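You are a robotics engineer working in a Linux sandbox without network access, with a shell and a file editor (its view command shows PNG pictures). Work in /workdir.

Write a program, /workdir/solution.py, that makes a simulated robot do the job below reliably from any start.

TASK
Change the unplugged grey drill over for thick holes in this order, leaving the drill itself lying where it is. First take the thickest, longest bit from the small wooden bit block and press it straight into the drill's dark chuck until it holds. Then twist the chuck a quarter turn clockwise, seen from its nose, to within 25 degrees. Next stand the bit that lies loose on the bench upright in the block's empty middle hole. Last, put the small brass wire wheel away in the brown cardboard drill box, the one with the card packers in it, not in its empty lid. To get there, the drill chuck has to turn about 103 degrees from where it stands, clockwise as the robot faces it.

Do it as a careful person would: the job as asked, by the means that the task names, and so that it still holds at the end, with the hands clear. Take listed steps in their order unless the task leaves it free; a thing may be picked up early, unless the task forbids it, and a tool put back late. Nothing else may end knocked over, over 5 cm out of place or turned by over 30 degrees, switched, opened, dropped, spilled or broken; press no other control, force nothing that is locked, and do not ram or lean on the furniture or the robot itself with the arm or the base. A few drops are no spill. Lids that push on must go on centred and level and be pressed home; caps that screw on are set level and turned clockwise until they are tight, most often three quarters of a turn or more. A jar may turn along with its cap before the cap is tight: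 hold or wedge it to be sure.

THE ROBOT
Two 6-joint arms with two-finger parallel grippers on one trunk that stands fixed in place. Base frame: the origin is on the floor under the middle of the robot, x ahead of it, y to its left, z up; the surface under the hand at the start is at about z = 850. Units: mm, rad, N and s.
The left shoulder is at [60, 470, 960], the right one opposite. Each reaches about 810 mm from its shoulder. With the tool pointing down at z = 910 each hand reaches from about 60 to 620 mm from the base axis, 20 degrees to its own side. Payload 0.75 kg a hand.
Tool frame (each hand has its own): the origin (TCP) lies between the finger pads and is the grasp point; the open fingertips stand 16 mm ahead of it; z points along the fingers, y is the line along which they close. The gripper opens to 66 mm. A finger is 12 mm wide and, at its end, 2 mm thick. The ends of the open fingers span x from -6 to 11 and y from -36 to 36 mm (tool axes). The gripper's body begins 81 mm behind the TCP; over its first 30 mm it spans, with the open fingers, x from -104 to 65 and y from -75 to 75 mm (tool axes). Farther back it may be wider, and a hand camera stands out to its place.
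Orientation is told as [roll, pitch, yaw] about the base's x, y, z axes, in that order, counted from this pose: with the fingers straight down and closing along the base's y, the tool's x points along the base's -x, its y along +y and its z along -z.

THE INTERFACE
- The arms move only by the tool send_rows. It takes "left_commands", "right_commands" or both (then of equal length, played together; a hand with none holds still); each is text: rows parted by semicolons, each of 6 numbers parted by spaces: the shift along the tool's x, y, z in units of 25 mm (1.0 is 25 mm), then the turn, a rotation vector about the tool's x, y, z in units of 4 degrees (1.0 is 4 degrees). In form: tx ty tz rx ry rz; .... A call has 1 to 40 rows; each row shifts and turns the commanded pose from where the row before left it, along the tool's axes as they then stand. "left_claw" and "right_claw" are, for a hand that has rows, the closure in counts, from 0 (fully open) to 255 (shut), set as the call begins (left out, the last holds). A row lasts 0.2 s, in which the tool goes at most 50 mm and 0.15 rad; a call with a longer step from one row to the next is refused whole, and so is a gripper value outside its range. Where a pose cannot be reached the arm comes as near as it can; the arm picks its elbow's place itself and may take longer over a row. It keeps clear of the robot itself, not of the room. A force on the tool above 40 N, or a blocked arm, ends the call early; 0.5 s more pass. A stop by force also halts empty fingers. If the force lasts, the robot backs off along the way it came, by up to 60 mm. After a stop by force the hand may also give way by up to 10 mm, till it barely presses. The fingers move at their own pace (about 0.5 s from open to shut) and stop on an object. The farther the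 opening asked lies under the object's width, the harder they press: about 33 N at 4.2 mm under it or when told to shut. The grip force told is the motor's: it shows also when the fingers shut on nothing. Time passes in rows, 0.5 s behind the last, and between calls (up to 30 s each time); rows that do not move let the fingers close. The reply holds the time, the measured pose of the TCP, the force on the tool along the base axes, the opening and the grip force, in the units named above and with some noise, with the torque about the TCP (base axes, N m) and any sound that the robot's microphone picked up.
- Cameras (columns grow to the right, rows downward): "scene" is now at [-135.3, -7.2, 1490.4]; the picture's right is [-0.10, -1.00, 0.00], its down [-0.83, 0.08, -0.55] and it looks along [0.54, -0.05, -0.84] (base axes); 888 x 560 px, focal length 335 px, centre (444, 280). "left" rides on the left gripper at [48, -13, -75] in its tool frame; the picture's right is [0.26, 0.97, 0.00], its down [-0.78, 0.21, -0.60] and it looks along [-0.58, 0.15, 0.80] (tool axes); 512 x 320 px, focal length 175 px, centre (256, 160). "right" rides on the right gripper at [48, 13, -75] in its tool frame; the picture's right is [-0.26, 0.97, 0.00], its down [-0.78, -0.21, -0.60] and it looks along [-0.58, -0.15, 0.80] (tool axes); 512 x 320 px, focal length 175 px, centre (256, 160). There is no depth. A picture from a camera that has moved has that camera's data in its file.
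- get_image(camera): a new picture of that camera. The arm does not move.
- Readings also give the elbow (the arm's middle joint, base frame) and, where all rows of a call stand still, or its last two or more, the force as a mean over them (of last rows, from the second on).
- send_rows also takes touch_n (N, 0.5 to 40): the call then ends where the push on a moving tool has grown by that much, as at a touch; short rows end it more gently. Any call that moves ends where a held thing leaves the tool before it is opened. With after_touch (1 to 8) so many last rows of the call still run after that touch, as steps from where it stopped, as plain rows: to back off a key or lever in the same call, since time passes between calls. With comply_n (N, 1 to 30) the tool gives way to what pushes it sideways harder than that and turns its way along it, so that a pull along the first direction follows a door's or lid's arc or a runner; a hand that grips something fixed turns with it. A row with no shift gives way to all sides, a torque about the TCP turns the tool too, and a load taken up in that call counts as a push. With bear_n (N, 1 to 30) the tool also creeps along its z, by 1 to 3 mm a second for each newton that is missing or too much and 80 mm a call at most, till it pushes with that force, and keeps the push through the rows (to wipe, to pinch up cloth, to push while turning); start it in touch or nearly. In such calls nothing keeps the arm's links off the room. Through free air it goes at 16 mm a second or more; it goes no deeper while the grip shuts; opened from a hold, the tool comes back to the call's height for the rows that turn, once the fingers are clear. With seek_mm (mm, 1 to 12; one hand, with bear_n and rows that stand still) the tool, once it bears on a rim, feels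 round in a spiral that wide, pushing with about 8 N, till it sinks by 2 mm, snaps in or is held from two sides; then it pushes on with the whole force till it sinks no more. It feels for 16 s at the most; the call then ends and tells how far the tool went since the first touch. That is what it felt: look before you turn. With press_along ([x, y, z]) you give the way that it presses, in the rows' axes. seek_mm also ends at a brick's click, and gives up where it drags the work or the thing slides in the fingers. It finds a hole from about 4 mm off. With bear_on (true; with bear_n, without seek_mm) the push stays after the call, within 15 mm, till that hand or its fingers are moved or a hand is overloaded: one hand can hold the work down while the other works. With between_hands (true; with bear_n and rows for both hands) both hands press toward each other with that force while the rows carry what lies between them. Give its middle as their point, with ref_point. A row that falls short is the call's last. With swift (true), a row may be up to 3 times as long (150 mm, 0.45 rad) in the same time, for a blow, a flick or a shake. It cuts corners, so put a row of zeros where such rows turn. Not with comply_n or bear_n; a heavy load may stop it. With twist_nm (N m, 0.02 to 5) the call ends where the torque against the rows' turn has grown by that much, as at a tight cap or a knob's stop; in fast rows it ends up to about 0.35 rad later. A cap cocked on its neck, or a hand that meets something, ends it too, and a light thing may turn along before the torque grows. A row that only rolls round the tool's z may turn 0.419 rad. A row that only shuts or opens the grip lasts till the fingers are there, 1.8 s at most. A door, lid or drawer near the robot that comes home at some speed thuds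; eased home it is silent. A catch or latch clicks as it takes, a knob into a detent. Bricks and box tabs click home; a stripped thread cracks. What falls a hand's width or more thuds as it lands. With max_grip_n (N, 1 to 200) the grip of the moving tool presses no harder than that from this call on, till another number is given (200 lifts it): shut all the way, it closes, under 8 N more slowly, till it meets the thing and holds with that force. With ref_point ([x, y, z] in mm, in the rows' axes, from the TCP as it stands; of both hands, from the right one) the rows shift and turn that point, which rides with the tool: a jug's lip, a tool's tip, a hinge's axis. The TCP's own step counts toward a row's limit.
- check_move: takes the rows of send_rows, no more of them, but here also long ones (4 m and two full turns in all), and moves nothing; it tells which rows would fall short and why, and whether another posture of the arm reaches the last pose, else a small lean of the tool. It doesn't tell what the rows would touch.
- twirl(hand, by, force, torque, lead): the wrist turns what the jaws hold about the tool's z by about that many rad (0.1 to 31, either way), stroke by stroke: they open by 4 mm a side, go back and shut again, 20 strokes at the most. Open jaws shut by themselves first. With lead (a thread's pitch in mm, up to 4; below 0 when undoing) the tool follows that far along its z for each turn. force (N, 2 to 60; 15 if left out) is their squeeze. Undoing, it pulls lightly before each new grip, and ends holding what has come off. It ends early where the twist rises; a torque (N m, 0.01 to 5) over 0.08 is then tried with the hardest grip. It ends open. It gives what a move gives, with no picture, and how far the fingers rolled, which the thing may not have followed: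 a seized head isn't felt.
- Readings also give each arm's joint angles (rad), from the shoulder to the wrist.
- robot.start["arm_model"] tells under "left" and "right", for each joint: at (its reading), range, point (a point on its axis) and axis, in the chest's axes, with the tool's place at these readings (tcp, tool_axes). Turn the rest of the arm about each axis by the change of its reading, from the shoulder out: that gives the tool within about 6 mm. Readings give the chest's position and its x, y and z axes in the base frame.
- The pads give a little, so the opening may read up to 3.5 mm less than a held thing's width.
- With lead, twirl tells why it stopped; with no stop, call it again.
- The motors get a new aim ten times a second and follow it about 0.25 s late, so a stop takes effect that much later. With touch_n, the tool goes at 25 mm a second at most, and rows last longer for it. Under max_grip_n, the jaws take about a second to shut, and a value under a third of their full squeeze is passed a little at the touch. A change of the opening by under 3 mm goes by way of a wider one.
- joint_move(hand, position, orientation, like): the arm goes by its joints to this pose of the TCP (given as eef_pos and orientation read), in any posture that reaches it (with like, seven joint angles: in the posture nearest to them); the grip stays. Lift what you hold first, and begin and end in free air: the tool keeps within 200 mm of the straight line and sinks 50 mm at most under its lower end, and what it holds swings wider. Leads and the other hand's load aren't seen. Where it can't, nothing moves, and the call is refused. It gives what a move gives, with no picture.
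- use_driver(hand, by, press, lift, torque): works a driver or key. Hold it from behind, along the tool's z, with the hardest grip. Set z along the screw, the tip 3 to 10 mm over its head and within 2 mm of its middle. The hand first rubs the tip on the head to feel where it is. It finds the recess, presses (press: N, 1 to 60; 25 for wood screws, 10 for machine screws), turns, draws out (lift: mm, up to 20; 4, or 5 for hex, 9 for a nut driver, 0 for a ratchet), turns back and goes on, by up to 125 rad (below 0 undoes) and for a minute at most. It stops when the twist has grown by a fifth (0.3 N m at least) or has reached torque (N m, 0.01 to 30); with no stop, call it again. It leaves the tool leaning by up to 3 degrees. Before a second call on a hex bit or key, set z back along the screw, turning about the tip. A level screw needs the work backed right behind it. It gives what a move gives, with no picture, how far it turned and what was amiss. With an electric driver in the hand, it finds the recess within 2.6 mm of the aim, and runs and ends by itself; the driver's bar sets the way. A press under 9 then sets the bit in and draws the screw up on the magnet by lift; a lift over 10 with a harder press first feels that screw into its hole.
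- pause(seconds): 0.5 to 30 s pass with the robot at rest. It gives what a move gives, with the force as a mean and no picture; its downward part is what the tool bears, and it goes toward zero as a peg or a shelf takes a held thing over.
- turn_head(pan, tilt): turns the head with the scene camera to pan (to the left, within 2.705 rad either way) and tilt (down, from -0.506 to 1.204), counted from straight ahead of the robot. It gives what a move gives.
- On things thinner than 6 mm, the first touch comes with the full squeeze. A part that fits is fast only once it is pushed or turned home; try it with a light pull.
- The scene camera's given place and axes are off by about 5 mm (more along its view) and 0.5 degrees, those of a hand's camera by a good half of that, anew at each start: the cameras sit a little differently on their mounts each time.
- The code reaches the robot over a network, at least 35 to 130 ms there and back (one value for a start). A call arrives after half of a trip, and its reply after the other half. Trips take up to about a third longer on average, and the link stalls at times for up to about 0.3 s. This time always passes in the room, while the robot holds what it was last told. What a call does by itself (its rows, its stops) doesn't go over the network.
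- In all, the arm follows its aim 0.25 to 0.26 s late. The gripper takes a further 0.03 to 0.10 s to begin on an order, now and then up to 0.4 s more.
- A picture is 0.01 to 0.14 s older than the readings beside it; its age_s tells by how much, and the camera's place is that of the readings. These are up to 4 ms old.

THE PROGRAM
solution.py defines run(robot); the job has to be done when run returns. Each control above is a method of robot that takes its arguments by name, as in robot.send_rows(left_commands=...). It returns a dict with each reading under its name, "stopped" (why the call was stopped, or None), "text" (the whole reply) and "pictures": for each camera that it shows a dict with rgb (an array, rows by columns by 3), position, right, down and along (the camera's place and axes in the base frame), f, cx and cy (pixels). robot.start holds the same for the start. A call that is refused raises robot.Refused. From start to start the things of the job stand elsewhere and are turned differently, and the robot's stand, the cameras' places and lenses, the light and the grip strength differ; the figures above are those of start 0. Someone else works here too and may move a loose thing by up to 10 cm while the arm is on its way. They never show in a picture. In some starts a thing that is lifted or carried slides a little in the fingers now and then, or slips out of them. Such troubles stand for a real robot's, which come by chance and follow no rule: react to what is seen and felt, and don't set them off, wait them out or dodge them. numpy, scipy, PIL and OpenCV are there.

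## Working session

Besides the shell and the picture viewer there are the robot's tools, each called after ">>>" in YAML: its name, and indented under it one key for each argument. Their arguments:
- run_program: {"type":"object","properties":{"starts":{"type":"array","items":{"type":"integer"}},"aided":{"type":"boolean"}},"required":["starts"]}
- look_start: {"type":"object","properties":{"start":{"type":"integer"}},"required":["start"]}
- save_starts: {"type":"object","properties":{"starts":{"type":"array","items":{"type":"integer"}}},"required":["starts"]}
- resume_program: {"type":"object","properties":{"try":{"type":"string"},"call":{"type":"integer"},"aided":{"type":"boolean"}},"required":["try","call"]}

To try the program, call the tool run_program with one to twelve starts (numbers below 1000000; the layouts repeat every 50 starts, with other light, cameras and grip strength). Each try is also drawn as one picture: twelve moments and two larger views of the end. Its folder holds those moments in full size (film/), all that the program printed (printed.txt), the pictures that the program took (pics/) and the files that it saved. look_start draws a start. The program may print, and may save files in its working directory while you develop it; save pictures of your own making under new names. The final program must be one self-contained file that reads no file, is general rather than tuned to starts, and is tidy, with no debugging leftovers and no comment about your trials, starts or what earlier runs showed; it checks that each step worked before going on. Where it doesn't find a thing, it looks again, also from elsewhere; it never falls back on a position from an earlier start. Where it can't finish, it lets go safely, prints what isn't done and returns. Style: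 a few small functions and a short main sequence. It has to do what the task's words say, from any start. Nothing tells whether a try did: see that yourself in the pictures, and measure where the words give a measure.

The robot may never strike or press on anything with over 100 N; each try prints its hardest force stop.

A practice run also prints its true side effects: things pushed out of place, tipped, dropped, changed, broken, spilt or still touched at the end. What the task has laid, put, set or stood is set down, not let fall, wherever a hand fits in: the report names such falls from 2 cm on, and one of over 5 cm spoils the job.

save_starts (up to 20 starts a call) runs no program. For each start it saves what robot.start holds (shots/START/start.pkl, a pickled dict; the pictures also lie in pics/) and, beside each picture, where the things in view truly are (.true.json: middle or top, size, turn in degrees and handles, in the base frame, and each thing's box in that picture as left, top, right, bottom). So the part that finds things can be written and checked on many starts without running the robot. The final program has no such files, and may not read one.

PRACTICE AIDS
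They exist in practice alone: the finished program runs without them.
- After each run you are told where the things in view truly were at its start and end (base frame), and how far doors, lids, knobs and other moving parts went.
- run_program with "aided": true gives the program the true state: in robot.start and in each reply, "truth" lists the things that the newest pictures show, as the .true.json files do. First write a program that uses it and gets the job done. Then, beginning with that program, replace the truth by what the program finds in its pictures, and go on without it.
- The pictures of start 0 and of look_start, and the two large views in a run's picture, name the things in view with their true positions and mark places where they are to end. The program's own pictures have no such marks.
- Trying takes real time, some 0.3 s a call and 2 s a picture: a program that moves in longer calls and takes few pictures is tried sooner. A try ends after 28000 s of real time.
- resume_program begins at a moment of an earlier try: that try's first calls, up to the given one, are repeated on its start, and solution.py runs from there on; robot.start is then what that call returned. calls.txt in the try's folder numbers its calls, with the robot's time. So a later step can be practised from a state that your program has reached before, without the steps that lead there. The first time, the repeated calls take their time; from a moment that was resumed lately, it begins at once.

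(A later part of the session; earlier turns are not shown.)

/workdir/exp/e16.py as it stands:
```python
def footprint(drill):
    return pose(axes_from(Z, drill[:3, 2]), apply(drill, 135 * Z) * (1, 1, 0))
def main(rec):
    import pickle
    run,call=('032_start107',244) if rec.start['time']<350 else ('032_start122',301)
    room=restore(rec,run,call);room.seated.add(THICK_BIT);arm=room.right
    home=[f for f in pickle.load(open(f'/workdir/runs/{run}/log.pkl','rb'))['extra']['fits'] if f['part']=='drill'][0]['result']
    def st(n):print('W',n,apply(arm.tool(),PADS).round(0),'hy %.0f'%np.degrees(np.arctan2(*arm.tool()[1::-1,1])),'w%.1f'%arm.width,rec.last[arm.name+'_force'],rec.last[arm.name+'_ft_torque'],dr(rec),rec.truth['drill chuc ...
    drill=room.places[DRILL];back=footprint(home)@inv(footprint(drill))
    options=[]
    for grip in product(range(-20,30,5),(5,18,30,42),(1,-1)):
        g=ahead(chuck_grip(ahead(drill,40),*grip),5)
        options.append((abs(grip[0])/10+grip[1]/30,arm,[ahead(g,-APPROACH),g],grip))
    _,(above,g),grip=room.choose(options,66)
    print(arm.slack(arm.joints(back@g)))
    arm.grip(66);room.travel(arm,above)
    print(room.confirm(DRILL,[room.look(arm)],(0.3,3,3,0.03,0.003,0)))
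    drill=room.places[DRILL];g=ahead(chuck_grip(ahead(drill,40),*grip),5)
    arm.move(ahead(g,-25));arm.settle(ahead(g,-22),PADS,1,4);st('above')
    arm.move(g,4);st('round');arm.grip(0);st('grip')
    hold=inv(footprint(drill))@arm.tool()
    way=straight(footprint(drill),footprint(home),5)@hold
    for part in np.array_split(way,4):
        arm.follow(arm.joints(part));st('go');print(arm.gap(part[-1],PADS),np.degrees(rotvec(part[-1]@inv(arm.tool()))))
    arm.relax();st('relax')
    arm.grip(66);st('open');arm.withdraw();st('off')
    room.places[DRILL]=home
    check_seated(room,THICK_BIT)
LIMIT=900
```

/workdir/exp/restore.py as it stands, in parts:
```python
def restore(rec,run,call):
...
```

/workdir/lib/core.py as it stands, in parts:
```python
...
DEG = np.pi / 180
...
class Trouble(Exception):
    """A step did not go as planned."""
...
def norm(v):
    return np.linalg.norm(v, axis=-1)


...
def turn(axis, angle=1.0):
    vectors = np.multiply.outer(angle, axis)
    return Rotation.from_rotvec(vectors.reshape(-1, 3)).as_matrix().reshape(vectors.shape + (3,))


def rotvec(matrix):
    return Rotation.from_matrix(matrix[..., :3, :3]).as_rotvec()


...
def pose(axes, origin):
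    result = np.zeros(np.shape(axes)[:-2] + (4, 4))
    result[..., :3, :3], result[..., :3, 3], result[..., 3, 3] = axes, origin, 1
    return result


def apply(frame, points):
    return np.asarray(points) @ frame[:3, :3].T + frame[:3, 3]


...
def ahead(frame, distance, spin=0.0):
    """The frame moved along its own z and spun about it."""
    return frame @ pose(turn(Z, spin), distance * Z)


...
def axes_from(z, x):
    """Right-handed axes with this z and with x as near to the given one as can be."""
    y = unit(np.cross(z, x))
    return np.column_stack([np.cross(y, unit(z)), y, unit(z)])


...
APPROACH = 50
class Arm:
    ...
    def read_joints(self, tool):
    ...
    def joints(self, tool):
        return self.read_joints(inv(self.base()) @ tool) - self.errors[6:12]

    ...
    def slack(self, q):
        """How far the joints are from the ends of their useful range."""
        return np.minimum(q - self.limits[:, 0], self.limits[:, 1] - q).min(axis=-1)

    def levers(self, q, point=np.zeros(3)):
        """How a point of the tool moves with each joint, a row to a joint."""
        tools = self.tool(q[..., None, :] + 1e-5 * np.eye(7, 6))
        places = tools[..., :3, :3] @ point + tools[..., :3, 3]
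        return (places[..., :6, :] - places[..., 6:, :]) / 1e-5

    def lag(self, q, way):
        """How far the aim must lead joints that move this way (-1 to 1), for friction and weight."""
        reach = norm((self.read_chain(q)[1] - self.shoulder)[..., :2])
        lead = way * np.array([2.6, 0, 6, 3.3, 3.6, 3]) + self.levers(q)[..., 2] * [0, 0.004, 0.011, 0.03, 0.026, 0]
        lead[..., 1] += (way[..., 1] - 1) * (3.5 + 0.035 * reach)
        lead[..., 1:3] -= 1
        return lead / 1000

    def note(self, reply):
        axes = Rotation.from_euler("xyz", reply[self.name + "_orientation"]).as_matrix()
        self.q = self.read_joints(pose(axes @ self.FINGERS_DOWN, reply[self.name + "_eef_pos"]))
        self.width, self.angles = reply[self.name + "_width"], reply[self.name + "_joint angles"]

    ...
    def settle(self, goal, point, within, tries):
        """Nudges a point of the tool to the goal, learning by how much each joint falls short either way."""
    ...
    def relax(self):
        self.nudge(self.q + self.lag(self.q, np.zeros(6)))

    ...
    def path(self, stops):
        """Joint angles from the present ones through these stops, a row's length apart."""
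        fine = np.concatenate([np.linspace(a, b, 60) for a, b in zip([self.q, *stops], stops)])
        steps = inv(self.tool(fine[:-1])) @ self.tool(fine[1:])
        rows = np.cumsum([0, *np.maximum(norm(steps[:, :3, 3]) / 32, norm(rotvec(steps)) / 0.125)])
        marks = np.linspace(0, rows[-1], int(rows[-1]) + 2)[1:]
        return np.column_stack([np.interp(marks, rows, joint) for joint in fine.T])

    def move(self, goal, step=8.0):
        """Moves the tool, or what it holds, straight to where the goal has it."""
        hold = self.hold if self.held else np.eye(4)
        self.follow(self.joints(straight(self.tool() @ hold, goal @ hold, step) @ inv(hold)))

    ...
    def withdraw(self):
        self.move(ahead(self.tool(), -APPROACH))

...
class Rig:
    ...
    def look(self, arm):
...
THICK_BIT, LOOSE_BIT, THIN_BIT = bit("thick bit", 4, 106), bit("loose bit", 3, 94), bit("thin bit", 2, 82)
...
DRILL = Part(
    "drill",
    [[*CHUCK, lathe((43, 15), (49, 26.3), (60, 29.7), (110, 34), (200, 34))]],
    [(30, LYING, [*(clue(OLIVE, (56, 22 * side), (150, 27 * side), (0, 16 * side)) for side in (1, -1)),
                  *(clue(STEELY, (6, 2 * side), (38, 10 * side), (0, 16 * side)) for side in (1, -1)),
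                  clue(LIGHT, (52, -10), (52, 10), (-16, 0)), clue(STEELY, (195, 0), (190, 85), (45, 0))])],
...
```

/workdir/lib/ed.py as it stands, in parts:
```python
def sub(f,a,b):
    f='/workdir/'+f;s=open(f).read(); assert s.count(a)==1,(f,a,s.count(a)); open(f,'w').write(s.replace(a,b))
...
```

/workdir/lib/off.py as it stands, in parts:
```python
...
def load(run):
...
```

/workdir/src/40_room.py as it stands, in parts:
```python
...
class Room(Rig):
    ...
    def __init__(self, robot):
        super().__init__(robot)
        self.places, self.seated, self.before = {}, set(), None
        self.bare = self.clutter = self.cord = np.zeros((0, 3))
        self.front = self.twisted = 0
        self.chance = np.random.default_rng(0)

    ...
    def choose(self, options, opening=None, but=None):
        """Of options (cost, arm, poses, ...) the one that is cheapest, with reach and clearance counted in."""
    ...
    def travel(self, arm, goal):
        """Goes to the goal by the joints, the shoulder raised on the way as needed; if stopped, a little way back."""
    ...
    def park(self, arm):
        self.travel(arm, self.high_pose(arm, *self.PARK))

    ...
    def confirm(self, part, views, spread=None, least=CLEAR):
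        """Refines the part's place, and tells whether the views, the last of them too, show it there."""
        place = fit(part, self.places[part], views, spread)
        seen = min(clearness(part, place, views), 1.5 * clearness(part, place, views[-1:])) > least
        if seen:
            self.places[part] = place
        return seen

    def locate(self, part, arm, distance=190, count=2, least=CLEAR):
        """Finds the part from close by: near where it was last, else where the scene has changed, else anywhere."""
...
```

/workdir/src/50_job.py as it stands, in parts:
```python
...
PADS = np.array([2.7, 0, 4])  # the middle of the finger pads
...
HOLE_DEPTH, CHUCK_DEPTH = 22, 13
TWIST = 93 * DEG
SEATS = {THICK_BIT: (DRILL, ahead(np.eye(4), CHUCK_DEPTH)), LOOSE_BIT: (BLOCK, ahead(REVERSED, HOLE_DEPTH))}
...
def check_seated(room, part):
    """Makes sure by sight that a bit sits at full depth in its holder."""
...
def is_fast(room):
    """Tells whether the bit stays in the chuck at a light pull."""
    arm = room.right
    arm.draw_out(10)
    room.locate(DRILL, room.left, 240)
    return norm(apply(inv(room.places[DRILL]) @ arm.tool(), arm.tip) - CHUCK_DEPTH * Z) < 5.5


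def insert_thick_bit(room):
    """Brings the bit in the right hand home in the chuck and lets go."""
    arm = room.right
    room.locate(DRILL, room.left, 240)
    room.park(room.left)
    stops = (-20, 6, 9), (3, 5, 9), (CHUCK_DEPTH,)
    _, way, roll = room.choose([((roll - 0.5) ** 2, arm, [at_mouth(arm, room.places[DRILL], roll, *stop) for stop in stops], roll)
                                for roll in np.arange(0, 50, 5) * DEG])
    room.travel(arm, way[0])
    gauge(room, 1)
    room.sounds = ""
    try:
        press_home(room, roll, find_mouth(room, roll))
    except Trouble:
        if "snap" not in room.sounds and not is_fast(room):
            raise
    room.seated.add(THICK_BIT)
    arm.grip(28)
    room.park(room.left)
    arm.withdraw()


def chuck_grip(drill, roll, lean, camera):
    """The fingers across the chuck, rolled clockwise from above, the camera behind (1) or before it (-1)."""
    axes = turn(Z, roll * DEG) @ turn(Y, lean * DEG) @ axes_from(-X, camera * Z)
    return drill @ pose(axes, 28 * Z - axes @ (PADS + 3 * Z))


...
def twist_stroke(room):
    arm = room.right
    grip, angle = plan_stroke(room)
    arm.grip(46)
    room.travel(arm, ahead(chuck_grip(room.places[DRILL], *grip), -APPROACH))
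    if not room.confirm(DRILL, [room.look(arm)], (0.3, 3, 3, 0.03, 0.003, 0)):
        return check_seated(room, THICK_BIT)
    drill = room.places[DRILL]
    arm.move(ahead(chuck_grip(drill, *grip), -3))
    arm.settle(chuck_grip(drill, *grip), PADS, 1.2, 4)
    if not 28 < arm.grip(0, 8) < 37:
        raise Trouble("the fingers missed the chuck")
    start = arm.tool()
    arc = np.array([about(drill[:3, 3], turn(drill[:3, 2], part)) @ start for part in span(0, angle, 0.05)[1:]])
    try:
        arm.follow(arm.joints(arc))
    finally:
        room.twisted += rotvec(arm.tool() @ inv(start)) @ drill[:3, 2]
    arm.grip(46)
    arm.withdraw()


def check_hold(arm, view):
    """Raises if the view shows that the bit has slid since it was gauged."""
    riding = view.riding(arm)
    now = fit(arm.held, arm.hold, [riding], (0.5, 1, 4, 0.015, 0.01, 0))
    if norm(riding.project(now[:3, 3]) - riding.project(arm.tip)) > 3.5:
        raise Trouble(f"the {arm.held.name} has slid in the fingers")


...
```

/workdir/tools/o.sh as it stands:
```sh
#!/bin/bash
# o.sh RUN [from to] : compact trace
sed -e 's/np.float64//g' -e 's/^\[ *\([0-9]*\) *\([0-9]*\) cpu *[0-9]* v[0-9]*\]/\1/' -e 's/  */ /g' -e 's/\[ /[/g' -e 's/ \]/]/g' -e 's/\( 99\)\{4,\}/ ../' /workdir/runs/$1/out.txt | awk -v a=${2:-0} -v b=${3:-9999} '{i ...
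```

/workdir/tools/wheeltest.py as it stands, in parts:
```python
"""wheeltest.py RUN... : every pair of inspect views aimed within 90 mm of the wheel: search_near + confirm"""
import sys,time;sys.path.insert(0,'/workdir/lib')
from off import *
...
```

View /workdir/view/a.png

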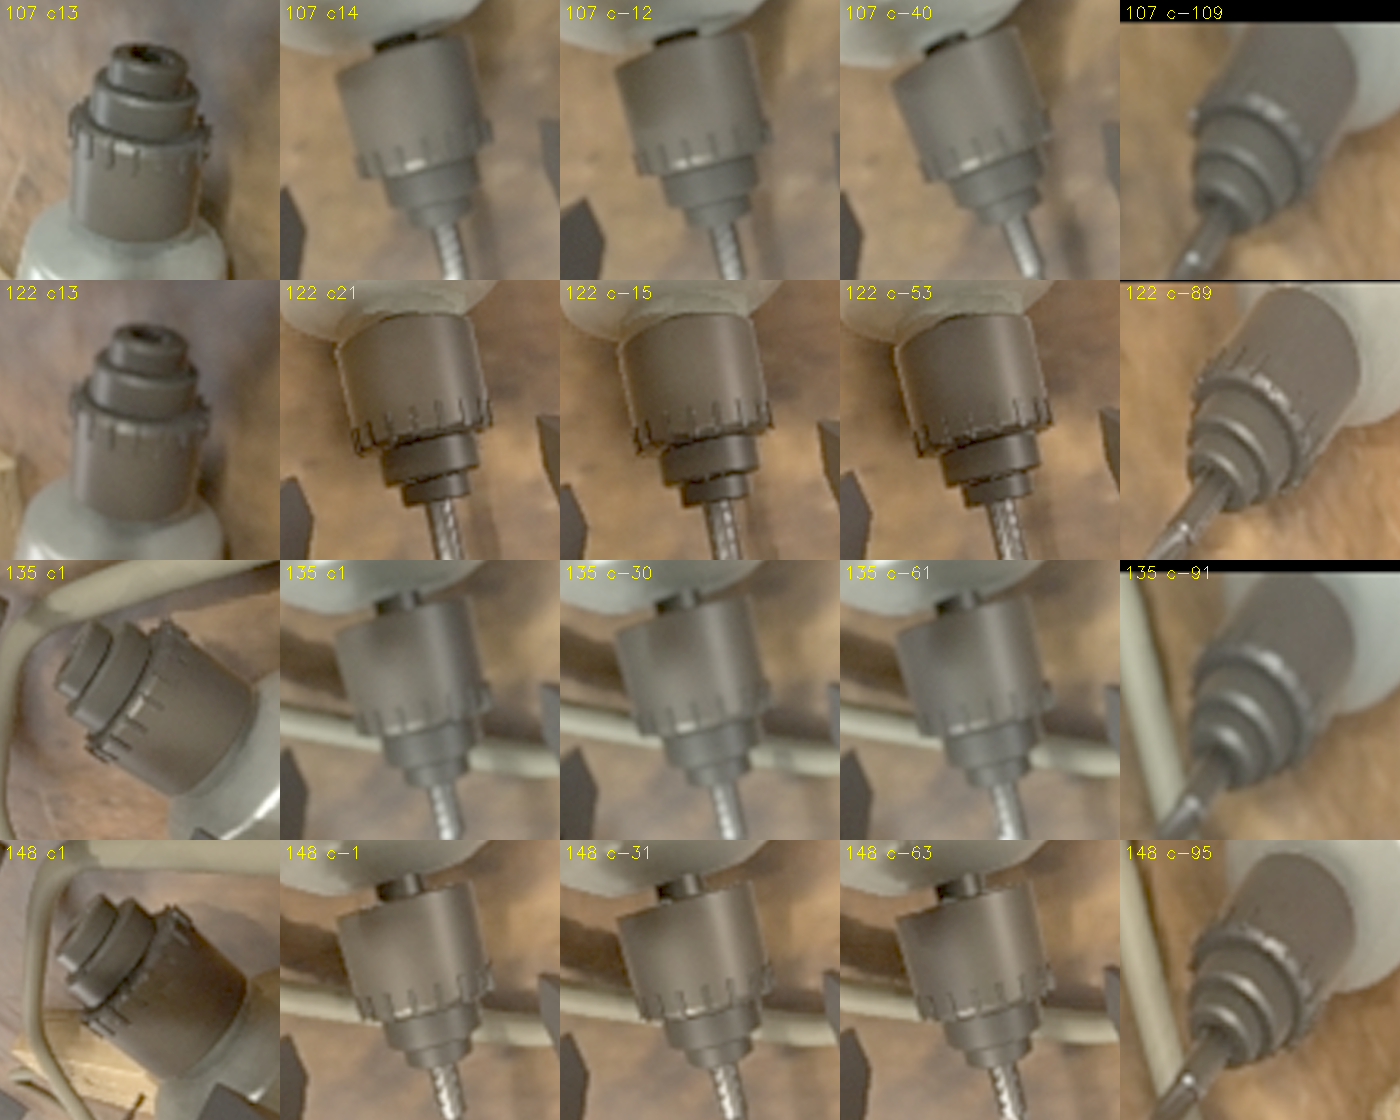

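```bash
cd /workdir && cat > /tmp/e.py <<'E'
import sys;sys.path.insert(0,'/workdir/lib')
from ed import *
sub('src/50_job.py','TWIST = 93 * DEG','TWIST = 90 * DEG')
sub('src/50_job.py','''def check_hold(''','''def footprint(drill):
    """The drill's middle and heading on the bench."""
    return pose(axes_from(Z, drill[:3, 2]), apply(drill, 135 * Z) * (1, 1, 0))


def body_grip(drill, roll, lean, camera):
    return ahead(chuck_grip(ahead(drill, 40), roll, lean, camera), 3)


def slide_drill(room, goal):
    """Takes the drill by the front of its body and slides it along the bench to this footprint."""
    arm, options = room.right, []
    for grip in product(range(-20, 30, 5), (5, 18, 30, 42), (1, -1)):
        tool = body_grip(room.places[DRILL], *grip)
        if arm.slack(arm.joints(goal @ inv(footprint(room.places[DRILL])) @ tool)) > 0:
            options.append((abs(grip[0]) / 10 + grip[1] / 30, arm, [ahead(tool, -APPROACH), tool], grip))
    _, (above, _), grip = room.choose(options, 66)
    arm.grip(66)
    room.travel(arm, above)
    if not room.confirm(DRILL, [room.look(arm)], (0.3, 3, 3, 0.03, 0.003, 0)):
        return
    tool = body_grip(room.places[DRILL], *grip)
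    arm.move(ahead(tool, -25))
    arm.settle(ahead(tool, -22), PADS, 1, 4)
    arm.move(tool, 4)
    if not 56 < arm.grip(0) < 65:
        raise Trouble("the fingers missed the drill")
    arm.move(goal @ inv(footprint(room.places[DRILL])) @ arm.tool(), 5)
    arm.relax()
    arm.grip(66)
    arm.withdraw()


def keep_drill_in_place(room):
    """Slides the drill back if it has crept away on its cord. The hand overshoots, as the drill trails it."""
    for _ in range(2):
        now, home = footprint(room.places[DRILL]), footprint(room.home)
        shift, spin = (home - now)[:3, 3], rotvec(home @ inv(now))
        astray = max(norm(shift), 85 * norm(spin))
        if astray > 30:
            slide_drill(room, pose(turn(spin, 15 / astray) @ home[:3, :3], home[:3, 3] + 15 / astray * shift))
            room.places[DRILL] = room.home
            check_seated(room, THICK_BIT)


def check_hold(''')
sub('src/40_room.py','self.places, self.seated, self.before = {}, set(), None','self.places, self.seated = {}, set()\n        self.before = self.home = None  # the scene after the last step, and the drill\'s first place')
sub('src/90_main.py','''        insert_thick_bit(room)
    check_seated(room, THICK_BIT)
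''','''        insert_thick_bit(room)
    check_seated(room, THICK_BIT)
    keep_drill_in_place(room)
''')
sub('src/90_main.py','''            return check_seated(room, THICK_BIT)
''','''            check_seated(room, THICK_BIT)
            return keep_drill_in_place(room)
''')
sub('src/50_job.py','''    room.locate(DRILL, room.left, 240)
    room.park(room.left)
    stops''','''    room.locate(DRILL, room.left, 240)
    if room.home is None:
        room.home = room.places[DRILL]
    room.park(room.left)
    stops''')
sub('exp/restore.py','    home=[f','    room.home=home=[f')
E
python3 /tmp/e.py; tools/o.sh 032_start104 255 330 | cut -c1-135
```

```text
255 settle right 0 [0.9 -0.2 -0.3] drill [518 -147 865] 27.0 0
257 fit#67 loose bit [38.3 -0.3 43.3] d [-0.1 0.3 -1.2] c 0.62 [0.62] err [0.5 -1. 0.9]
257 fit#68 bit block [517.7 -148.4 880.] d [-0.1 0.5 0.] c 0.60 [0.6] err [-0.3 -1.4 0.]
267 settle right 10 [-0.6 0.1 -0.] drill [518 -147 865] 27.0 0
269 settle right 2 [0.5 0.6 4.] drill [518 -147 865] 27.0 0
271 settle right 2 [0.2 0.6 1.6] drill [519 -146 865] 27.0 0
273 settle right 2 [0.1 0. -2.5] drill [519 -145 865] 27.0 0
275 settle right 2 [0.4 0.6 -1.9] drill [519 -145 865] 27.0 0
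277 settle right 2 [-0.7 0.3 -2.9] drill [520 -145 865] 27.0 0
280 settle right 2 [-0.2 0.3 -0.2] drill [519 -144 865] 27.0 0
282 fit#69 loose bit [38.8 -0.5 43.6] d [-0. 0.1 -0.7] c 0.65 [0.65] err [0.7 -2. -0.3]
282 fit#70 bit block [519.2 -145.1 880.] d [2.8 2.2 -0.] c 0.62 [0.62] err [0.2 -1.1 -0.]
292 settle right 10 [1.2 1.3 0.2] drill [519 -144 865] 27.0 0
293 settle right 1 [0.1 0.2 0.3] drill [519 -144 865] 27.0 0
295 settle right 2 [-0.4 -0.6 -2.5] drill [521 -143 865] 27.0 0
297 settle right 2 [-0.6 -0.3 0.3] drill [522 -142 865] 27.0 0
299 settle right 2 [0.3 0. -1.9] drill [522 -141 865] 27.0 0
301 settle right 2 [-1.6 -1.1 -4.6] drill [523 -140 865] 27.0 0
 [call 302 send_rows stopped: stopped in row 3 (right hand): the force on the tool passed its limit at 40 N (the readings are from afte
Trying to stand the loose bit in the block's middle hole: the right arm was stopped (stopped in row 3 (right hand): the force on the to
304 choose insert_loose_bit right clear [43 44 56 72 56 55 99 99 33] q [1.15 0.38 1.93 -1.3 0.47 -0.63]
314 fit#71 loose bit [39.9 -0.3 44.2] d [0.2 0.4 0.5] c 0.69 [0.66 0.72 0.53] err [0.2 -1.7 0.5]
314 fit#72 loose bit [39.9 -0.3 44.1] d [0. -0.1 -0.] c 0.68 [0.67 0.71 0.54] err [0.2 -1.7 0.6]
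321 fit#73 bit block [523.1 -141.7 879.9] d [5. 1.3 -0.1] c 0.79 [0.73 0.83] err [0.1 -1.7 -0.1]
321 choose insert_loose_bit right clear [9 0 25 8 30 99 23 99 1] q [0.97 0.88 0.95 -0.87 1.41 1.77] 2.62 1.57
321 travel right clear [99 .. 26 12]
324 settle right 1 [-0.1 -0.2 0.8] drill [523 -140 865] 27.0 0
326 fit#74 loose bit [39.1 -0. 43.8] d [-0.2 0.3 -0.8] c 0.72 [0.72] err [-0.6 -0.9 1.8]
326 fit#75 bit block [523.1 -141.4 880.1] d [0.2 0.2 0.2] c 0.69 [0.69] err [0.2 -1.4 0.1]
329 settle right 3 [-0.2 0.4 0.4] drill [523 -140 865] 27.0 0
```

```bash
cd /workdir && tools/o.sh 032_start104 245 255 | cut -c1-135 | grep -E "choose|travel"; tools/o.sh 032_start104 329 360 | cut -c1-135; cat tools/dip.py; cat > /tmp/a.py <<'E'
import sys;sys.path.insert(0,'/workdir/lib')
from off import *
R,D=load('032_start104')
for c in range(264,304):
    n,k,r=D['log'][c];T={t['name']:t for t in r.get('truth',[]) if 'centre' in t}
    print(c+1,n[:5],r.get('right_eef_pos'),r.get('right_force'),r.get('right_width'),T.get('medium drill bit',{}).get('centre'),T.get('medium drill bit',{}).get('tilt'),T.get('thin drill bit',{}).get('tilt'))
print(D['log'][301][2]['stopped'])
E
python3 /tmp/a.py
```

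```text
253 choose insert_loose_bit right clear [16 0 27 9 17 99 11 99 1] q [0.96 0.86 0.98 -0.85 1.39 1.77] 5.76 4.71
253 travel right clear [99 .. 47 20 2]
329 settle right 3 [-0.2 0.4 0.4] drill [523 -140 865] 27.0 0
331 settle right 2 [-0.7 -0.8 -1.7] drill [523 -139 865] 27.0 0
333 settle right 2 [-1.1 -0.6 -1.5] drill [523 -140 865] 27.0 0
335 settle right 2 [-0.5 -0.9 -1.4] drill [523 -140 865] 27.0 0
337 settle right 2 [-0.4 -1.4 -1.1] drill [523 -141 865] 27.0 0
339 settle right 2 [-0.6 -0.8 -2.7] drill [523 -141 865] 27.0 0
341 settle right 1 [0.6 0.1 0.8] drill [523 -141 865] 27.0 0
343 fit#76 loose bit [39.3 0.7 43.8] d [-0.1 1. -0.6] c 0.72 [0.72] err [-0.4 -1.7 1.2]
343 fit#77 bit block [523. -142.5 880.2] d [-0.6 -0.9 0.1] c 0.68 [0.68] err [-0. -1.5 0.2]
347 settle right 4 [0.2 0.3 -0.3] drill [523 -141 865] 27.0 0
349 settle right 2 [-0.2 -0.7 -1.] drill [523 -141 865] 27.0 0
351 settle right 2 [0.6 1.4 0.6] drill [523 -141 865] 27.0 0
351 settle right 0 [-0.5 -0.3 0.2] drill [523 -141 865] 27.0 0
353 settle right 2 [-0.3 -1.1 -0.7] drill [522 -141 865] 27.0 0
355 settle right 2 [-0.5 -0.2 -1.6] drill [522 -142 865] 27.0 0
357 settle right 1 [-0.1 0.6 0.8] drill [521 -142 865] 26.0 0
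359 fit#78 loose bit [39.6 0.5 44.2] d [-0.2 0.8 -0.2] c 0.74 [0.74] err [-0.1 -1.5 1.2]
359 fit#79 bit block [521.3 -143.8 880.2] d [-2.1 -0.4 0.] c 0.61 [0.61] err [0.3 -1.8 0.2]
"""dip.py RUN... : tip relative to the mouth from truth in spy lines"""
import sys;sys.path.insert(0,'/workdir/lib')
from off import *
for run in sys.argv[1:]:
    D=pickle.load(open(f'/workdir/runs/{run}/log.pkl','rb'));print(run);line=[];last=0
    for i,(n,k,r) in enumerate(D['log']):
        if r.get('heard'):line.append(r['heard'])
        if n=='get_image' and k['camera']=='right' and i>80:
            T={t['name']:t for t in r.get('truth') or []}
            if not all(x in T for x in('drill chuck nose','drill chuck','thick drill bit')):continue
            n_,c,b=(np.array(T[x]['centre']) for x in('drill chuck nose','drill chuck','thick drill bit'));B=T['thick drill bit']
            ax=unit(c-n_);d=heading((B['yaw']%180-90)*DEG,(B['tilt']-90)*DEG)
            M=pose(axes_from(ax,Z),n_-7*ax);t=apply(inv(M),b+53*d)
            if t[2]<-9 or abs(t[0])>9:
                if line:print('   ',' '.join(line));line=[]
                continue
            if 'snap' in line:break
            line.append('%d(%.0f %.0f %.0f|%d)'%(i,*t,B['tilt']))
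    print('   ',' '.join(line))
265 joint [521.6, -134.2, 930.6] [9.5, 12.1, -5.5] 4.9 [526.0, -135.0, 926.0] 20 0
266 joint [521.1, -133.1, 932.7] [17.3, 22.3, -1.8] 4.9 [526.0, -134.0, 928.0] 19 0
267 joint [522.0, -133.5, 932.0] [-2.5, -1.7, 3.9] 4.9 [527.0, -134.0, 928.0] 19 0
268 joint [521.8, -133.0, 926.8] [5.0, 6.2, 5.0] 4.9 [526.0, -134.0, 922.0] 20 0
269 joint [521.2, -133.5, 923.9] [7.5, 7.4, -6.6] 4.9 [526.0, -134.0, 920.0] 20 0
270 joint [521.5, -133.1, 924.9] [8.1, 10.4, -4.8] 4.9 [526.0, -134.0, 921.0] 20 0
271 joint [522.0, -132.6, 926.1] [-12.7, -16.5, -4.0] 4.9 [527.0, -133.0, 922.0] 20 0
272 joint [522.3, -131.7, 925.1] [-19.7, -25.4, -1.3] 4.9 [527.0, -133.0, 921.0] 20 0
273 joint [523.3, -130.6, 930.0] [-22.8, -28.2, -2.8] 4.9 [528.0, -131.0, 925.0] 19 0
274 joint [523.3, -130.0, 929.3] [-18.9, -21.1, 3.3] 4.9 [528.0, -131.0, 925.0] 19 0
275 joint [523.8, -129.8, 928.9] [-21.5, -25.5, 3.0] 4.9 [528.0, -131.0, 925.0] 20 0
276 joint [524.6, -129.1, 928.5] [-22.2, -28.3, 2.5] 4.9 [529.0, -130.0, 924.0] 21 0
277 joint [524.9, -129.1, 928.2] [5.6, 7.4, 11.1] 4.9 [529.0, -130.0, 924.0] 21 0
278 send_ [522.0, -133.3, 937.8] [22.1, 27.7, -0.9] 4.9 [527.0, -134.0, 933.0] 20 0
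279 joint [522.9, -134.2, 934.3] [5.2, 7.0, 5.6] 4.9 [527.0, -135.0, 930.0] 20 0
280 joint [522.8, -134.6, 936.3] [24.3, 30.1, -0.2] 4.9 [527.0, -135.0, 932.0] 19 0
281 pause [522.7, -134.4, 937.1] [11.7, 13.5, -3.5] 4.9 [527.0, -135.0, 933.0] 19 0
282 get_i None None None [527.0, -135.0, 933.0] 19 0
283 joint [523.7, -132.2, 929.1] [-20.1, -26.2, -1.8] 4.9 [528.0, -133.0, 925.0] 20 0
284 joint [524.1, -131.4, 932.9] [-15.5, -20.8, -5.1] 4.9 [528.0, -133.0, 928.0] 19 0
285 joint [524.4, -131.2, 929.3] [-21.6, -26.8, -0.8] 4.9 [529.0, -132.0, 925.0] 19 0
286 joint [524.5, -130.8, 930.6] [6.9, 8.4, -6.1] 4.9 [529.0, -132.0, 926.0] 19 0
287 joint [524.0, -132.0, 933.8] [-5.6, -6.0, -7.2] 4.9 [528.0, -133.0, 929.0] 19 0
288 joint [525.6, -130.1, 934.3] [3.9, 4.8, 4.7] 4.9 [530.0, -131.0, 930.0] 19 0
289 joint [524.1, -131.6, 929.5] [5.7, 6.0, 4.8] 4.9 [528.0, -133.0, 925.0] 19 0
290 joint [524.9, -130.4, 936.5] [-8.0, -11.4, -6.9] 4.9 [529.0, -132.0, 932.0] 19 0
291 joint [525.2, -130.1, 931.2] [8.7, 11.5, 4.2] 4.9 [530.0, -131.0, 927.0] 19 0
292 joint [523.8, -131.8, 931.8] [-2.6, -4.5, -6.6] 4.9 [528.0, -133.0, 928.0] 20 0
293 joint [524.5, -131.1, 928.0] [1.3, 0.7, 4.4] 4.9 [529.0, -132.0, 923.0] 19 0
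294 joint [524.9, -130.4, 924.2] [-21.8, -26.3, -1.3] 4.9 [529.0, -132.0, 920.0] 20 0
295 joint [525.7, -129.3, 930.5] [7.3, 7.9, -4.2] 4.9 [530.0, -130.0, 926.0] 19 0
296 joint [525.7, -129.1, 925.2] [-19.8, -24.4, -1.3] 4.9 [530.0, -130.0, 921.0] 20 0
297 joint [526.9, -128.0, 927.3] [15.0, 19.5, 2.1] 4.9 [531.0, -129.0, 923.0] 19 0
298 joint [527.0, -127.5, 924.9] [-21.2, -28.1, -2.0] 4.9 [531.0, -129.0, 920.0] 20 0
299 joint [527.2, -126.9, 929.2] [-18.7, -24.4, -3.8] 4.9 [531.0, -128.0, 925.0] 19 0
300 joint [527.0, -127.3, 923.8] [-11.6, -14.7, 3.6] 4.9 [531.0, -128.0, 920.0] 20 0
301 joint [528.8, -125.8, 930.4] [-7.3, -10.1, -6.0] 4.9 [533.0, -127.0, 926.0] 19 1
302 send_ [522.5, -129.7, 937.5] [4.4, 4.8, 1.6] 4.9 [527.0, -131.0, 933.0] 19 0
303 send_ [527.9, -123.7, 967.9] [-9.1, -13.1, -0.1] 4.9 [531.0, -126.0, 964.0] 18 0
304 send_ [523.8, -131.0, 1012.1] [10.4, 13.4, -3.0] 4.9 [527.0, -133.0, 1008.0] 17 0
stopped in row 3 (right hand): the force on the tool passed its limit at 40 N (the readings are from after the stop); the commanded pose is now the measured one
```

```bash
cd /workdir && cat tools/nudges.py; cat > /tmp/a.py <<'E'
import sys;sys.path.insert(0,'/workdir/lib')
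from off import *
R,D=load(sys.argv[1]);a=R.right
np.set_printoptions(precision=1,formatter={'float':lambda v:'%6.1f'%v})
lo,hi=int(sys.argv[2]),int(sys.argv[3])
for c in range(lo-1,hi):
    n,k,r=D['log'][c]
    if 'right_eef_pos' not in r:continue
    q0=a.q;a.note(r)
    if c==lo-1:ref=a.q;print(a.lag(ref,np.ones(6))*1e3,a.lag(ref,-np.ones(6))*1e3);print(a.levers(ref,np.array([40,0,44.])).T);continue
    if n=='joint_move':
        aim=a.read_joints(pose(Rotation.from_euler('xyz',k['orientation']).as_matrix()@a.FINGERS_DOWN,k['position']))
        print(c+1,'lead',(aim-q0)[:5]*1e3,'moved',(a.q-q0)[:5]*1e3,'left',(aim-a.q)[1:3]*1e3,r['time'])
    else: print(c+1,n,(a.q-q0)*1e3)
E
python3 /tmp/a.py 032_start104 257 301
```

```text
"""nudges.py RUN:nth ... : tip in the chuck frame after each call"""
import sys;sys.path.insert(0,'/workdir/lib')
from off import *
for arg in sys.argv[1:]:
  run,k,*m=arg.split(':');R,D=load(run);F=D['extra']['fits'];a=R.right;S={s[0]:s for s in D['states']}
  i=[i for i,f in enumerate(F) if f['part']=='chuck'][int(k)];C=F[i]['result'];H=[f for f in F[:i] if f['by']=='gauge'][-1]['result'];R.assume(S[F[i]['call']][3])
  print(arg);q0=None
  for c in range(F[i]['call']-1,F[i]['call']+int(m[0] if m else 22)):
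    n,kw,r=D['log'][c]
    if 'right_eef_pos' not in r:continue
    a.note(r);aim=S[c+1][1][1][1];p=lambda q:apply(inv(C)@a.tool(q),H[:3,3]).round(1)
    if q0 is not None: print(c,n[:5],'%.1f'%(r['time']-t0),'tip',p(a.q),'aim',p(aim),'daim',np.int32((aim-aim0)*1000),'dq',np.int32(np.round((a.q-q0)*1000)),'lag',np.int32((aim-a.q)*1000))
    q0,t0,aim0=a.q,r['time'],aim
258 lead [ 810.4 1475.9 -1372.2 -919.0    5.4] moved [ 808.6 1530.3 -1376.7 -911.3    9.1] left [ -54.4    4.5] 414.6
259 lead [   1.6  -56.8    6.0   -9.3   -4.7] moved [   0.1   -5.2    9.5   -0.8   -4.0] left [ -51.6   -3.5] 415.4
260 lead [   2.9  -54.0  -11.0   -8.8    0.3] moved [   0.1    1.6  -18.4    0.4    8.5] left [ -55.7    7.3] 416.3
261 lead [   0.3  -34.8   13.1   -6.3   -8.3] moved [   0.3   -3.1    9.7   -1.1   -4.6] left [ -31.7    3.3] 417.1
262 lead [  -0.3   -1.8    6.2   -4.3   -4.9] moved [  -0.1    4.7    5.3    0.6   -4.3] left [  -6.5    0.9] 418.1
263 lead [   0.5  -57.3   -6.5   -8.9    6.6] moved [  -0.2   -7.8    4.9    0.2    1.6] left [ -49.5  -11.5] 418.9
264 lead [   0.4   -3.5   -9.7   -4.2   -4.0] moved [   0.3    8.6   -5.3   -0.7    0.7] left [ -12.1   -4.5] 419.8
265 lead [   0.8  -55.2   -8.4  -10.1    4.3] moved [  -0.0    1.0   -3.8   -2.9    4.1] left [ -56.2   -4.6] 420.7
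266 lead [   4.1  -56.5    2.4   -8.9   -5.7] moved [   3.1   -4.1    3.0   -4.5   -1.8] left [ -52.4   -0.5] 421.5
267 lead [  -3.3   -5.6   -1.3   -4.9   -4.8] moved [  -1.7    0.7    0.7    0.2   -3.1] left [  -6.4   -2.0] 422.4
268 lead [   2.3   -0.5   10.0   -2.8   -8.0] moved [   0.6   11.2   -4.1    0.9    0.4] left [ -11.7   14.1] 423.2
269 lead [   0.9  -58.7   14.8   -6.0   -9.4] moved [   0.6   -3.1   16.4   -0.2   -7.6] left [ -55.6   -1.7] 424.1
270 lead [   0.9  -50.5  -19.6   -6.3   -0.7] moved [   0.0   -5.0    5.4    0.7   -5.9] left [ -45.6  -25.1] 425.0
271 lead [  -0.3  -23.5  -23.7   -3.6    7.8] moved [  -0.1    3.9  -11.4   -0.9    4.5] left [ -27.3  -12.3] 425.9
272 lead [  -0.2    7.9  -37.9   -2.7   11.9] moved [   0.2    9.9  -16.3    0.8    6.2] left [  -2.0  -21.6] 426.7
273 lead [  -0.8  -12.2  -24.8   -3.2    5.1] moved [  -0.6   -0.7  -17.0    1.3    4.6] left [ -11.4   -7.8] 427.6
274 lead [  -0.5   10.6  -28.0   -3.0    5.9] moved [   0.4   12.7  -22.3   -0.3   12.0] left [  -2.2   -5.7] 428.4
275 lead [  -1.4    1.6   -8.9   -3.6   -8.9] moved [   0.3   -2.7    7.6   -2.3   -7.1] left [   4.2  -16.5] 429.3
276 lead [   0.1    3.4  -11.9   -1.9   -6.6] moved [   0.3    9.6  -15.9   -3.6    4.9] left [  -6.3    4.0] 430.1
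277 lead [   1.4   -0.2    3.3    1.0   -6.7] moved [  -0.0    1.9   -1.8   -1.7    0.0] left [  -2.1    5.1] 431.0
278 send_rows [  -3.3  -42.9   45.4   11.9   -3.6    8.2]
279 lead [  -4.6   -1.1    3.9   -6.8   -5.3] moved [  -1.9    1.0   10.4   -0.6   -8.4] left [  -2.1   -6.5] 433.2
280 lead [   1.9  -53.7   -8.1   -7.5    5.9] moved [  -0.2   -5.5    3.9   -0.2   -0.5] left [ -48.2  -12.0] 434.1
281 pause [  -0.0   -2.4    0.8    1.7   -0.9   -0.8]
283 lead [   1.3   35.1  -67.9   -4.9   24.4] moved [   0.6   38.0  -46.5   -0.2   17.1] left [  -2.9  -21.3] 436.6
284 lead [  -0.1  -25.3  -24.1   -3.8    7.8] moved [   0.1   -0.6  -12.6    0.3    4.7] left [ -24.7  -11.5] 437.5
285 lead [  -0.9   -1.2  -13.0   -2.6   -4.8] moved [  -0.8    9.1   -6.8    2.6    1.0] left [ -10.4   -6.2] 438.4
286 lead [   0.8  -55.3  -11.2   -9.5    5.8] moved [   0.6   -2.9    1.4   -0.9   -2.0] left [ -52.4  -12.6] 439.2
287 lead [  -1.4  -54.2   -8.4   -9.0    7.8] moved [  -0.3   -6.8    3.7   -2.0    4.5] left [ -47.4  -12.1] 440.1
288 lead [   1.5   -1.8  -13.5   -3.3   -8.9] moved [   0.4    2.7   -7.3   -1.2   -7.5] left [  -4.5   -6.2] 440.9
289 lead [  -0.0   -3.0    5.8   -0.5    9.7] moved [  -0.1    5.9    5.3    1.4    6.0] left [  -8.9    0.5] 441.8
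290 lead [   1.6  -53.3  -12.4   -8.7   -2.2] moved [   0.2    1.2  -26.8   -1.5   11.1] left [ -54.6   14.3] 442.7
291 lead [   0.1  -12.0   13.2   -4.5  -10.0] moved [   0.4    1.3   15.8    0.1  -12.8] left [ -13.3   -2.6] 443.6
292 lead [  -0.4  -53.9    0.8   -5.1    8.6] moved [  -0.6   -0.9    0.2    0.9   10.7] left [ -53.0    0.6] 444.4
293 lead [   0.5   -4.0    8.5   -4.0  -14.1] moved [   0.2    3.8    5.6   -0.3   -9.3] left [  -7.8    3.0] 445.3
294 lead [   0.9   -0.3  -16.5   -3.3   -5.8] moved [   0.1   11.6  -10.0    0.3    1.1] left [ -11.9   -6.6] 446.2
295 lead [   1.7  -56.4  -11.0   -9.5   -1.1] moved [   0.3   -4.4  -13.3   -1.4    3.3] left [ -52.0    2.2] 447.1
296 lead [   0.0    9.8  -26.4   -3.5    5.1] moved [   0.1   13.8   -8.6   -0.1    3.0] left [  -4.0  -17.8] 447.9
297 lead [   0.0  -25.4  -21.3   -4.4    1.6] moved [  -0.2    1.0   -9.6   -0.7   -1.9] left [ -26.4  -11.7] 448.8
298 lead [   0.2   10.1  -36.8   -3.7   14.0] moved [   0.0   12.8  -17.3    0.5    7.2] left [  -2.7  -19.5] 449.7
299 lead [  -0.0  -21.1  -21.8   -3.6    8.1] moved [  -0.2    5.9  -27.3    0.3   13.7] left [ -26.9    5.5] 450.5
300 lead [  -0.9    0.6    6.2   -2.5   -8.6] moved [  -0.2    4.6    9.6    1.0   -4.9] left [  -3.9   -3.4] 451.4
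301 lead [   0.9  -53.8  -12.1   -8.8   -5.4] moved [   0.4    4.9  -30.5   -6.6    7.3] left [ -58.7   18.4] 452.3
```

```bash
cd /workdir && for r in 027_start52 027_start58 027_start65 027_start68 027_start91 027_start94 032_start104 032_start107 032_start116 032_start122 032_start135 032_start148; do echo $r; tools/o.sh $r | grep -E "choose insert_loose.*\] [0-9]|Trying to stand" | cut -c1-135 | sed 's/choose insert_loose_bit right//; s/Trying.*: /  ! /'; done; cat > /tmp/b.py <<'E'
import sys;sys.path.insert(0,'/workdir/lib')
from off import *
for run in sys.argv[1:]:
  R,D=load(run);a=R.right;out=[];cur=[]
  for c,(n,k,r) in enumerate(D['log']):
    if 'right_eef_pos' not in r:continue
    a.note(r)
    if n=='joint_move' and k['hand']=='right':
        aim=a.read_joints(pose(Rotation.from_euler('xyz',k['orientation']).as_matrix()@a.FINGERS_DOWN,k['position']))
        if cur and c-cur[-1][0]>12:out.append(np.array(cur));cur=[]
        cur.append((c,(aim-a.q)[2]*1e3,a.q[2]))
  out.append(np.array(cur))
  print(run,' | '.join('%d: n%d q%.2f sd %.1f'%(o[0,0],len(o),o[0,2],o[:,1].std()) for o in out))
E
python3 /tmp/b.py 027_start52 027_start58 027_start65 027_start68 027_start91 027_start94 032_start104 032_start107 032_start116 032_start122 032_start135 032_start148
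```

```text
027_start52
232  clear [28 25 48 79 87 99 78 99 2] q [-0.22 -0.32 2.46 1.17 0.68 -1.64] 3.93 1.57
027_start58
226  clear [29 29 79 42 89 99 78 99 2] q [-0.01 0.4 1.69 0.87 1.35 -2.15] 5.5 1.57
  ! the loose bit has slid in the fingers
251  clear [29 29 81 43 92 99 83 99 2] q [0.01 0.39 1.69 0.83 1.33 -2.11] 5.5 1.57
027_start65
267  clear [29 29 80 49 30 99 79 99 2] q [1.02 0.62 1.35 -0.94 1.36 1.84] 5.5 1.57
027_start68
214  clear [8 4 35 24 18 99 44 99 0] q [0.47 0.73 1.17 0.86 1.34 -1.79] 2.36 5.24
027_start91
264  clear [24 24 25 79 88 99 43 99 2] q [1.19 0.84 0.98 -0.72 1.83 2.14] 3.93 1.57
027_start94
304  clear [29 29 80 80 90 99 80 99 2] q [0.78 0.5 1.54 -0.97 1. 1.8] 0.79 4.71
032_start104
253  clear [16 0 27 9 17 99 11 99 1] q [0.96 0.86 0.98 -0.85 1.39 1.77] 5.76 4.71
  ! the force on the to
321  clear [9 0 25 8 30 99 23 99 1] q [0.97 0.88 0.95 -0.87 1.41 1.77] 2.62 1.57
032_start107
  ! the loose bit is no longer where it was
  ! the ends of the loose bit cannot be told apart
316  clear [28 19 79 38 34 99 61 99 2] q [1.06 0.78 1.09 -0.92 1.45 1.97] 3.93 1.05
032_start116
364  clear [29 28 37 80 18 99 29 99 2] q [1.13 1.09 0.51 -0.89 1.75 1.77] 5.5 1.57
032_start122
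335  clear [24 28 78 48 86 99 76 99 2] q [0.22 0.77 1.13 0.79 1.57 -2.02] 2.36 4.71
032_start135
206  clear [30 30 85 86 40 99 91 99 2] q [1.06 0.5 1.47 -0.71 1.49 2.] 5.5 1.57
032_start148
247  clear [18 10 39 43 49 99 70 99 2] q [0.84 0.29 1.86 -1.08 0.48 1.52] 2.36 4.97
  ! the loose bit has slid in the fingers
274  clear [18 10 35 40 73 99 61 99 1] q [0.86 0.3 1.92 -1.38 0.49 1.82] 2.36 4.97
  ! the loose bit has slid in the fingers
326  clear [9 7 22 25 35 99 31 94 1] q [1.08 0.75 1.33 -1.03 1.37 2.03] 0.52 1.31
  ! the loose bit does not sink into the hole
393  clear [13 2 14 20 45 99 26 69 1] q [0.95 0.45 2.06 -2.05 0.82 2.57] 2.62 4.71
  ! the loose bit does not sink into the hole
466  clear [8 1 10 19 37 99 18 58 1] q [0.94 0.49 2.1 -2.16 0.92 2.69] 2.62 4.71
  ! the loose bit has slid in the fingers
529  clear [8 2 13 19 37 99 17 58 1] q [0.96 0.49 2.1 -2.14 0.93 2.68] 2.62 4.71
027_start52 3: n1 q1.84 sd 0.0 | 65: n21 q2.41 sd 4.3 | 155: n11 q0.80 sd 4.2 | 207: n7 q2.23 sd 4.4 | 234: n12 q2.28 sd 5.2
027_start58 3: n1 q1.83 sd 0.0 | 65: n19 q1.45 sd 5.2 | 147: n3 q0.63 sd 1.5 | 168: n5 q0.65 sd 3.0 | 205: n3 q2.06 sd 4.1 | 228: n3 q1.47 sd 2.4 | 253: n13 q1.45 sd 3.7
027_start65 3: n1 q1.83 sd 0.0 | 65: n45 q1.37 sd 5.1 | 195: n7 q0.53 sd 8.4 | 242: n7 q2.03 sd 6.9 | 269: n14 q1.66 sd 4.9
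027_start68 3: n1 q1.84 sd 0.0 | 65: n20 q0.87 sd 6.0 | 140: n12 q0.51 sd 6.1 | 192: n4 q2.06 sd 4.2 | 216: n12 q1.48 sd 6.3
027_start91 3: n1 q1.83 sd 0.0 | 65: n43 q1.76 sd 5.4 | 196: n4 q0.67 sd 2.7 | 218: n3 q0.67 sd 3.5 | 243: n3 q2.22 sd 3.3 | 267: n14 q1.42 sd 5.7
027_start94 3: n1 q1.83 sd 0.0 | 65: n30 q1.10 sd 5.5 | 146: n31 q1.14 sd 5.2 | 236: n7 q0.69 sd 1.5 | 283: n3 q2.13 sd 4.4 | 308: n14 q1.21 sd 5.8
032_start104 3: n1 q1.84 sd 0.0 | 65: n27 q0.68 sd 4.8 | 182: n6 q0.63 sd 2.5 | 228: n7 q2.13 sd 8.3 | 257: n42 q0.46 sd 9.7 | 323: n48 q1.30 sd 6.1
032_start107 3: n1 q1.84 sd 0.0 | 65: n51 q0.87 sd 5.5 | 197: n10 q0.65 sd 5.1 | 291: n7 q2.21 sd 5.2 | 319: n9 q1.41 sd 4.2
032_start116 3: n1 q1.84 sd 0.0 | 65: n59 q1.21 sd 5.2 | 216: n23 q0.58 sd 5.7 | 294: n9 q0.58 sd 4.4 | 343: n3 q2.02 sd 2.7 | 366: n12 q1.12 sd 6.2
032_start122 3: n1 q1.84 sd 0.0 | 65: n59 q1.08 sd 5.8 | 247: n1 q1.49 sd 0.0 | 267: n6 q0.79 sd 3.1 | 313: n3 q2.22 sd 4.3 | 337: n11 q1.51 sd 5.0
032_start135 3: n1 q1.84 sd 0.0 | 65: n16 q1.79 sd 5.2 | 140: n5 q0.62 sd 4.8 | 185: n3 q2.04 sd 2.9 | 208: n13 q1.82 sd 4.6
032_start148 3: n1 q1.84 sd 0.0 | 65: n34 q1.76 sd 5.4 | 172: n10 q0.64 sd 4.7 | 222: n7 q2.14 sd 5.4 | 249: n5 q1.68 sd 3.5 | 277: n26 q1.74 sd 5.9 | 329: n40 q1.56 sd 5.7 | 396: n46 q1.82 sd 6.3 | 469: n34 q1.87 sd 5.2 | 531: n13 q1.88 sd 5.8
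```

```bash
cd /workdir && tools/o.sh 032_start148 228 385 | grep -v travel | sed -e 's/settle right/S/' -e 's/drill//' -e 's/ \[[0-9. ]*\] err/ err/' | cut -c1-100
```

```text
228 S 6 [-0.4 -0.2 -0.6] 
229 grip right 5.2
230 choose insert_loose_bit right clear [43 47 56 72 55 60 99 99 36] q [1.16 0.37 1.94 -1.31 0.47 -0
240 fit#54 loose bit [42.9 -0.5 49.] d [-0.5 -0.5 -0.6] c 0.67 err [1.1 -4.6 0.5]
240 fit#55 loose bit [42.9 -0.4 48.9] d [0.1 0.1 -0.1] c 0.67 err [1. -4.6 0.4]
247 fit#56 bit block [477.4 -161.5 881.1] d [0.5 0.3 0.7] c 0.57 err [0.5 -5.5 1.1]
247 choose insert_loose_bit right clear [18 10 39 43 49 99 70 99 2] q [0.84 0.29 1.86 -1.08 0.48 1.5
253 S 4 [-0.8 -0.4 -1.8]  [477 -156 865] -105.0 0
255 fit#57 loose bit [45.6 -0.4 51.3] d [-0.1 0. 3.6] c 0.48 err [2.4 -6.3 -2.5]
Trying to stand the loose bit in the block's middle hole: the loose bit has slid in the fingers
257 choose insert_loose_bit right clear [44 47 57 72 55 60 99 99 36] q [1.16 0.38 1.94 -1.31 0.48 -0
267 fit#58 loose bit [46.1 -0.2 45.1] d [4.9 0.2 0.] c 0.65 err [0.7 -4.6 0.6]
267 fit#59 loose bit [46.1 -0.1 45.1] d [0.1 0.1 -0.] c 0.65 err [0.6 -4.5 0.7]
274 fit#60 bit block [477.5 -161.6 880.7] d [0.1 0.1 -0.4] c 0.53 err [0.5 -5.6 0.7]
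274 choose insert_loose_bit right clear [18 10 35 40 73 99 61 99 1] q [0.86 0.3 1.92 -1.38 0.49 1.82
281 S 4 [-0.3 -0.9 -1.2]  [478 -156 865] -105.0 0
283 fit#61 loose bit [44.6 0. 44.1] d [-0.1 0.1 -1.8] c 0.46 err [0.3 -5. 1.7]
283 fit#62 bit block [474.7 -163.3 880.6] d [2.3 -2.3 -0.1] c 0.51 err [-3.3 -7.2 0.6]
293 S 10 [-1. -1.6 -1.3]  [478 -157 865] -105.0 0
295 S 2 [-1.3 -2.1 -4.6]  [478 -157 865] -105.0 0
297 S 2 [-0. -3.1 -4.]  [478 -157 865] -105.0 0
299 S 2 [0. -2.1 -2.8]  [478 -157 865] -104.0 0
301 S 2 [-0.5 -1.9 -2.7]  [478 -157 865] -104.0 0
303 S 2 [0.6 -0.7 -2.1]  [478 -158 865] -104.0 0
305 S 1 [0.2 0.2 -0.5]  [478 -158 865] -104.0 0
307 fit#63 loose bit [43.8 -0.4 43.4] d [0. -0.3 -2.9] c 0.47 err [0.4 -6.2 -1.9]
Trying to stand the loose bit in the block's middle hole: the loose bit has slid in the fingers
309 choose insert_loose_bit right clear [44 47 59 75 61 63 99 99 36] q [1.11 0.35 1.93 -1.13 0.38 -0
319 fit#64 loose bit [44.3 -0. 37.1] d [5.4 0.1 -6.1] c 0.55 err [0.5 -5.1 0.4]
319 fit#65 loose bit [44.2 0.2 37.2] d [-0.1 0.2 0.] c 0.56 err [0.5 -5.1 0.2]
326 fit#66 bit block [478.2 -163. 880.3] d [-1.2 3.4 -0.3] c 0.54 err [0.2 -5. 0.3]
326 choose insert_loose_bit right clear [9 7 22 25 35 99 31 94 1] q [1.08 0.75 1.33 -1.03 1.37 2.03]
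333 S 4 [-1.3 -0.3 -2.8]  [478 -158 865] -104.0 0
335 fit#67 loose bit [44.7 0.3 37.6] d [-0.1 0.1 0.7] c 0.46 err [0.4 -4.9 0.1]
335 fit#68 bit block [476.7 -162.8 880.3] d [0.2 -1.5 -0.] c 0.33 err [-1.3 -4.8 0.3]
340 S 5 [-0.2 -0.1 -0.5]  [479 -150 865] -105.0 0
341 S 1 [0.3 -0.3 0.1]  [479 -150 865] -105.0 0
342 S 1 [-0.5 0.3 -0.4]  [479 -150 865] -105.0 0
344 S 2 [-0.3 0.2 -0.4]  [479 -150 865] -105.0 0
346 S 2 [0.4 0.5 -1.1]  [478 -151 865] -105.0 0
348 S 2 [-0.5 -0.1 -2.6]  [479 -151 865] -105.0 0
349 S 0 [0.2 -0. -0.8]  [479 -151 865] -105.0 0
351 fit#69 loose bit [44.6 -0.3 37.5] d [-0.1 -0.5 0.5] c 0.51 err [1.2 -4.9 -0.7]
351 fit#70 bit block [477.2 -156.2 880.2] d [-6.5 -1.1 -0.] c 0.31 err [-1.8 -5.1 0.2]
361 S 10 [0.5 0.4 2.4]  [479 -149 865] -105.0 0
362 S 1 [0.2 0.1 -0.6]  [479 -149 865] -105.0 0
364 S 2 [0. 0.3 -0.4]  [479 -149 865] -105.0 0
366 S 2 [-0.1 0.2 0.5]  [479 -149 865] -105.0 0
368 S 2 [-0.1 0.2 0.]  [479 -149 865] -105.0 0
370 S 2 [-0.4 -0.4 -1.1]  [479 -149 865] -105.0 0
374 S 3 [-2.9 1.2 -5.1]  [479 -149 865] -105.0 0
Trying to stand the loose bit in the block's middle hole: the loose bit does not sink into the hole
376 choose insert_loose_bit right clear [99 ..] q [1.03 0.2 1.76 -0.31 0.52 -1.71]
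```

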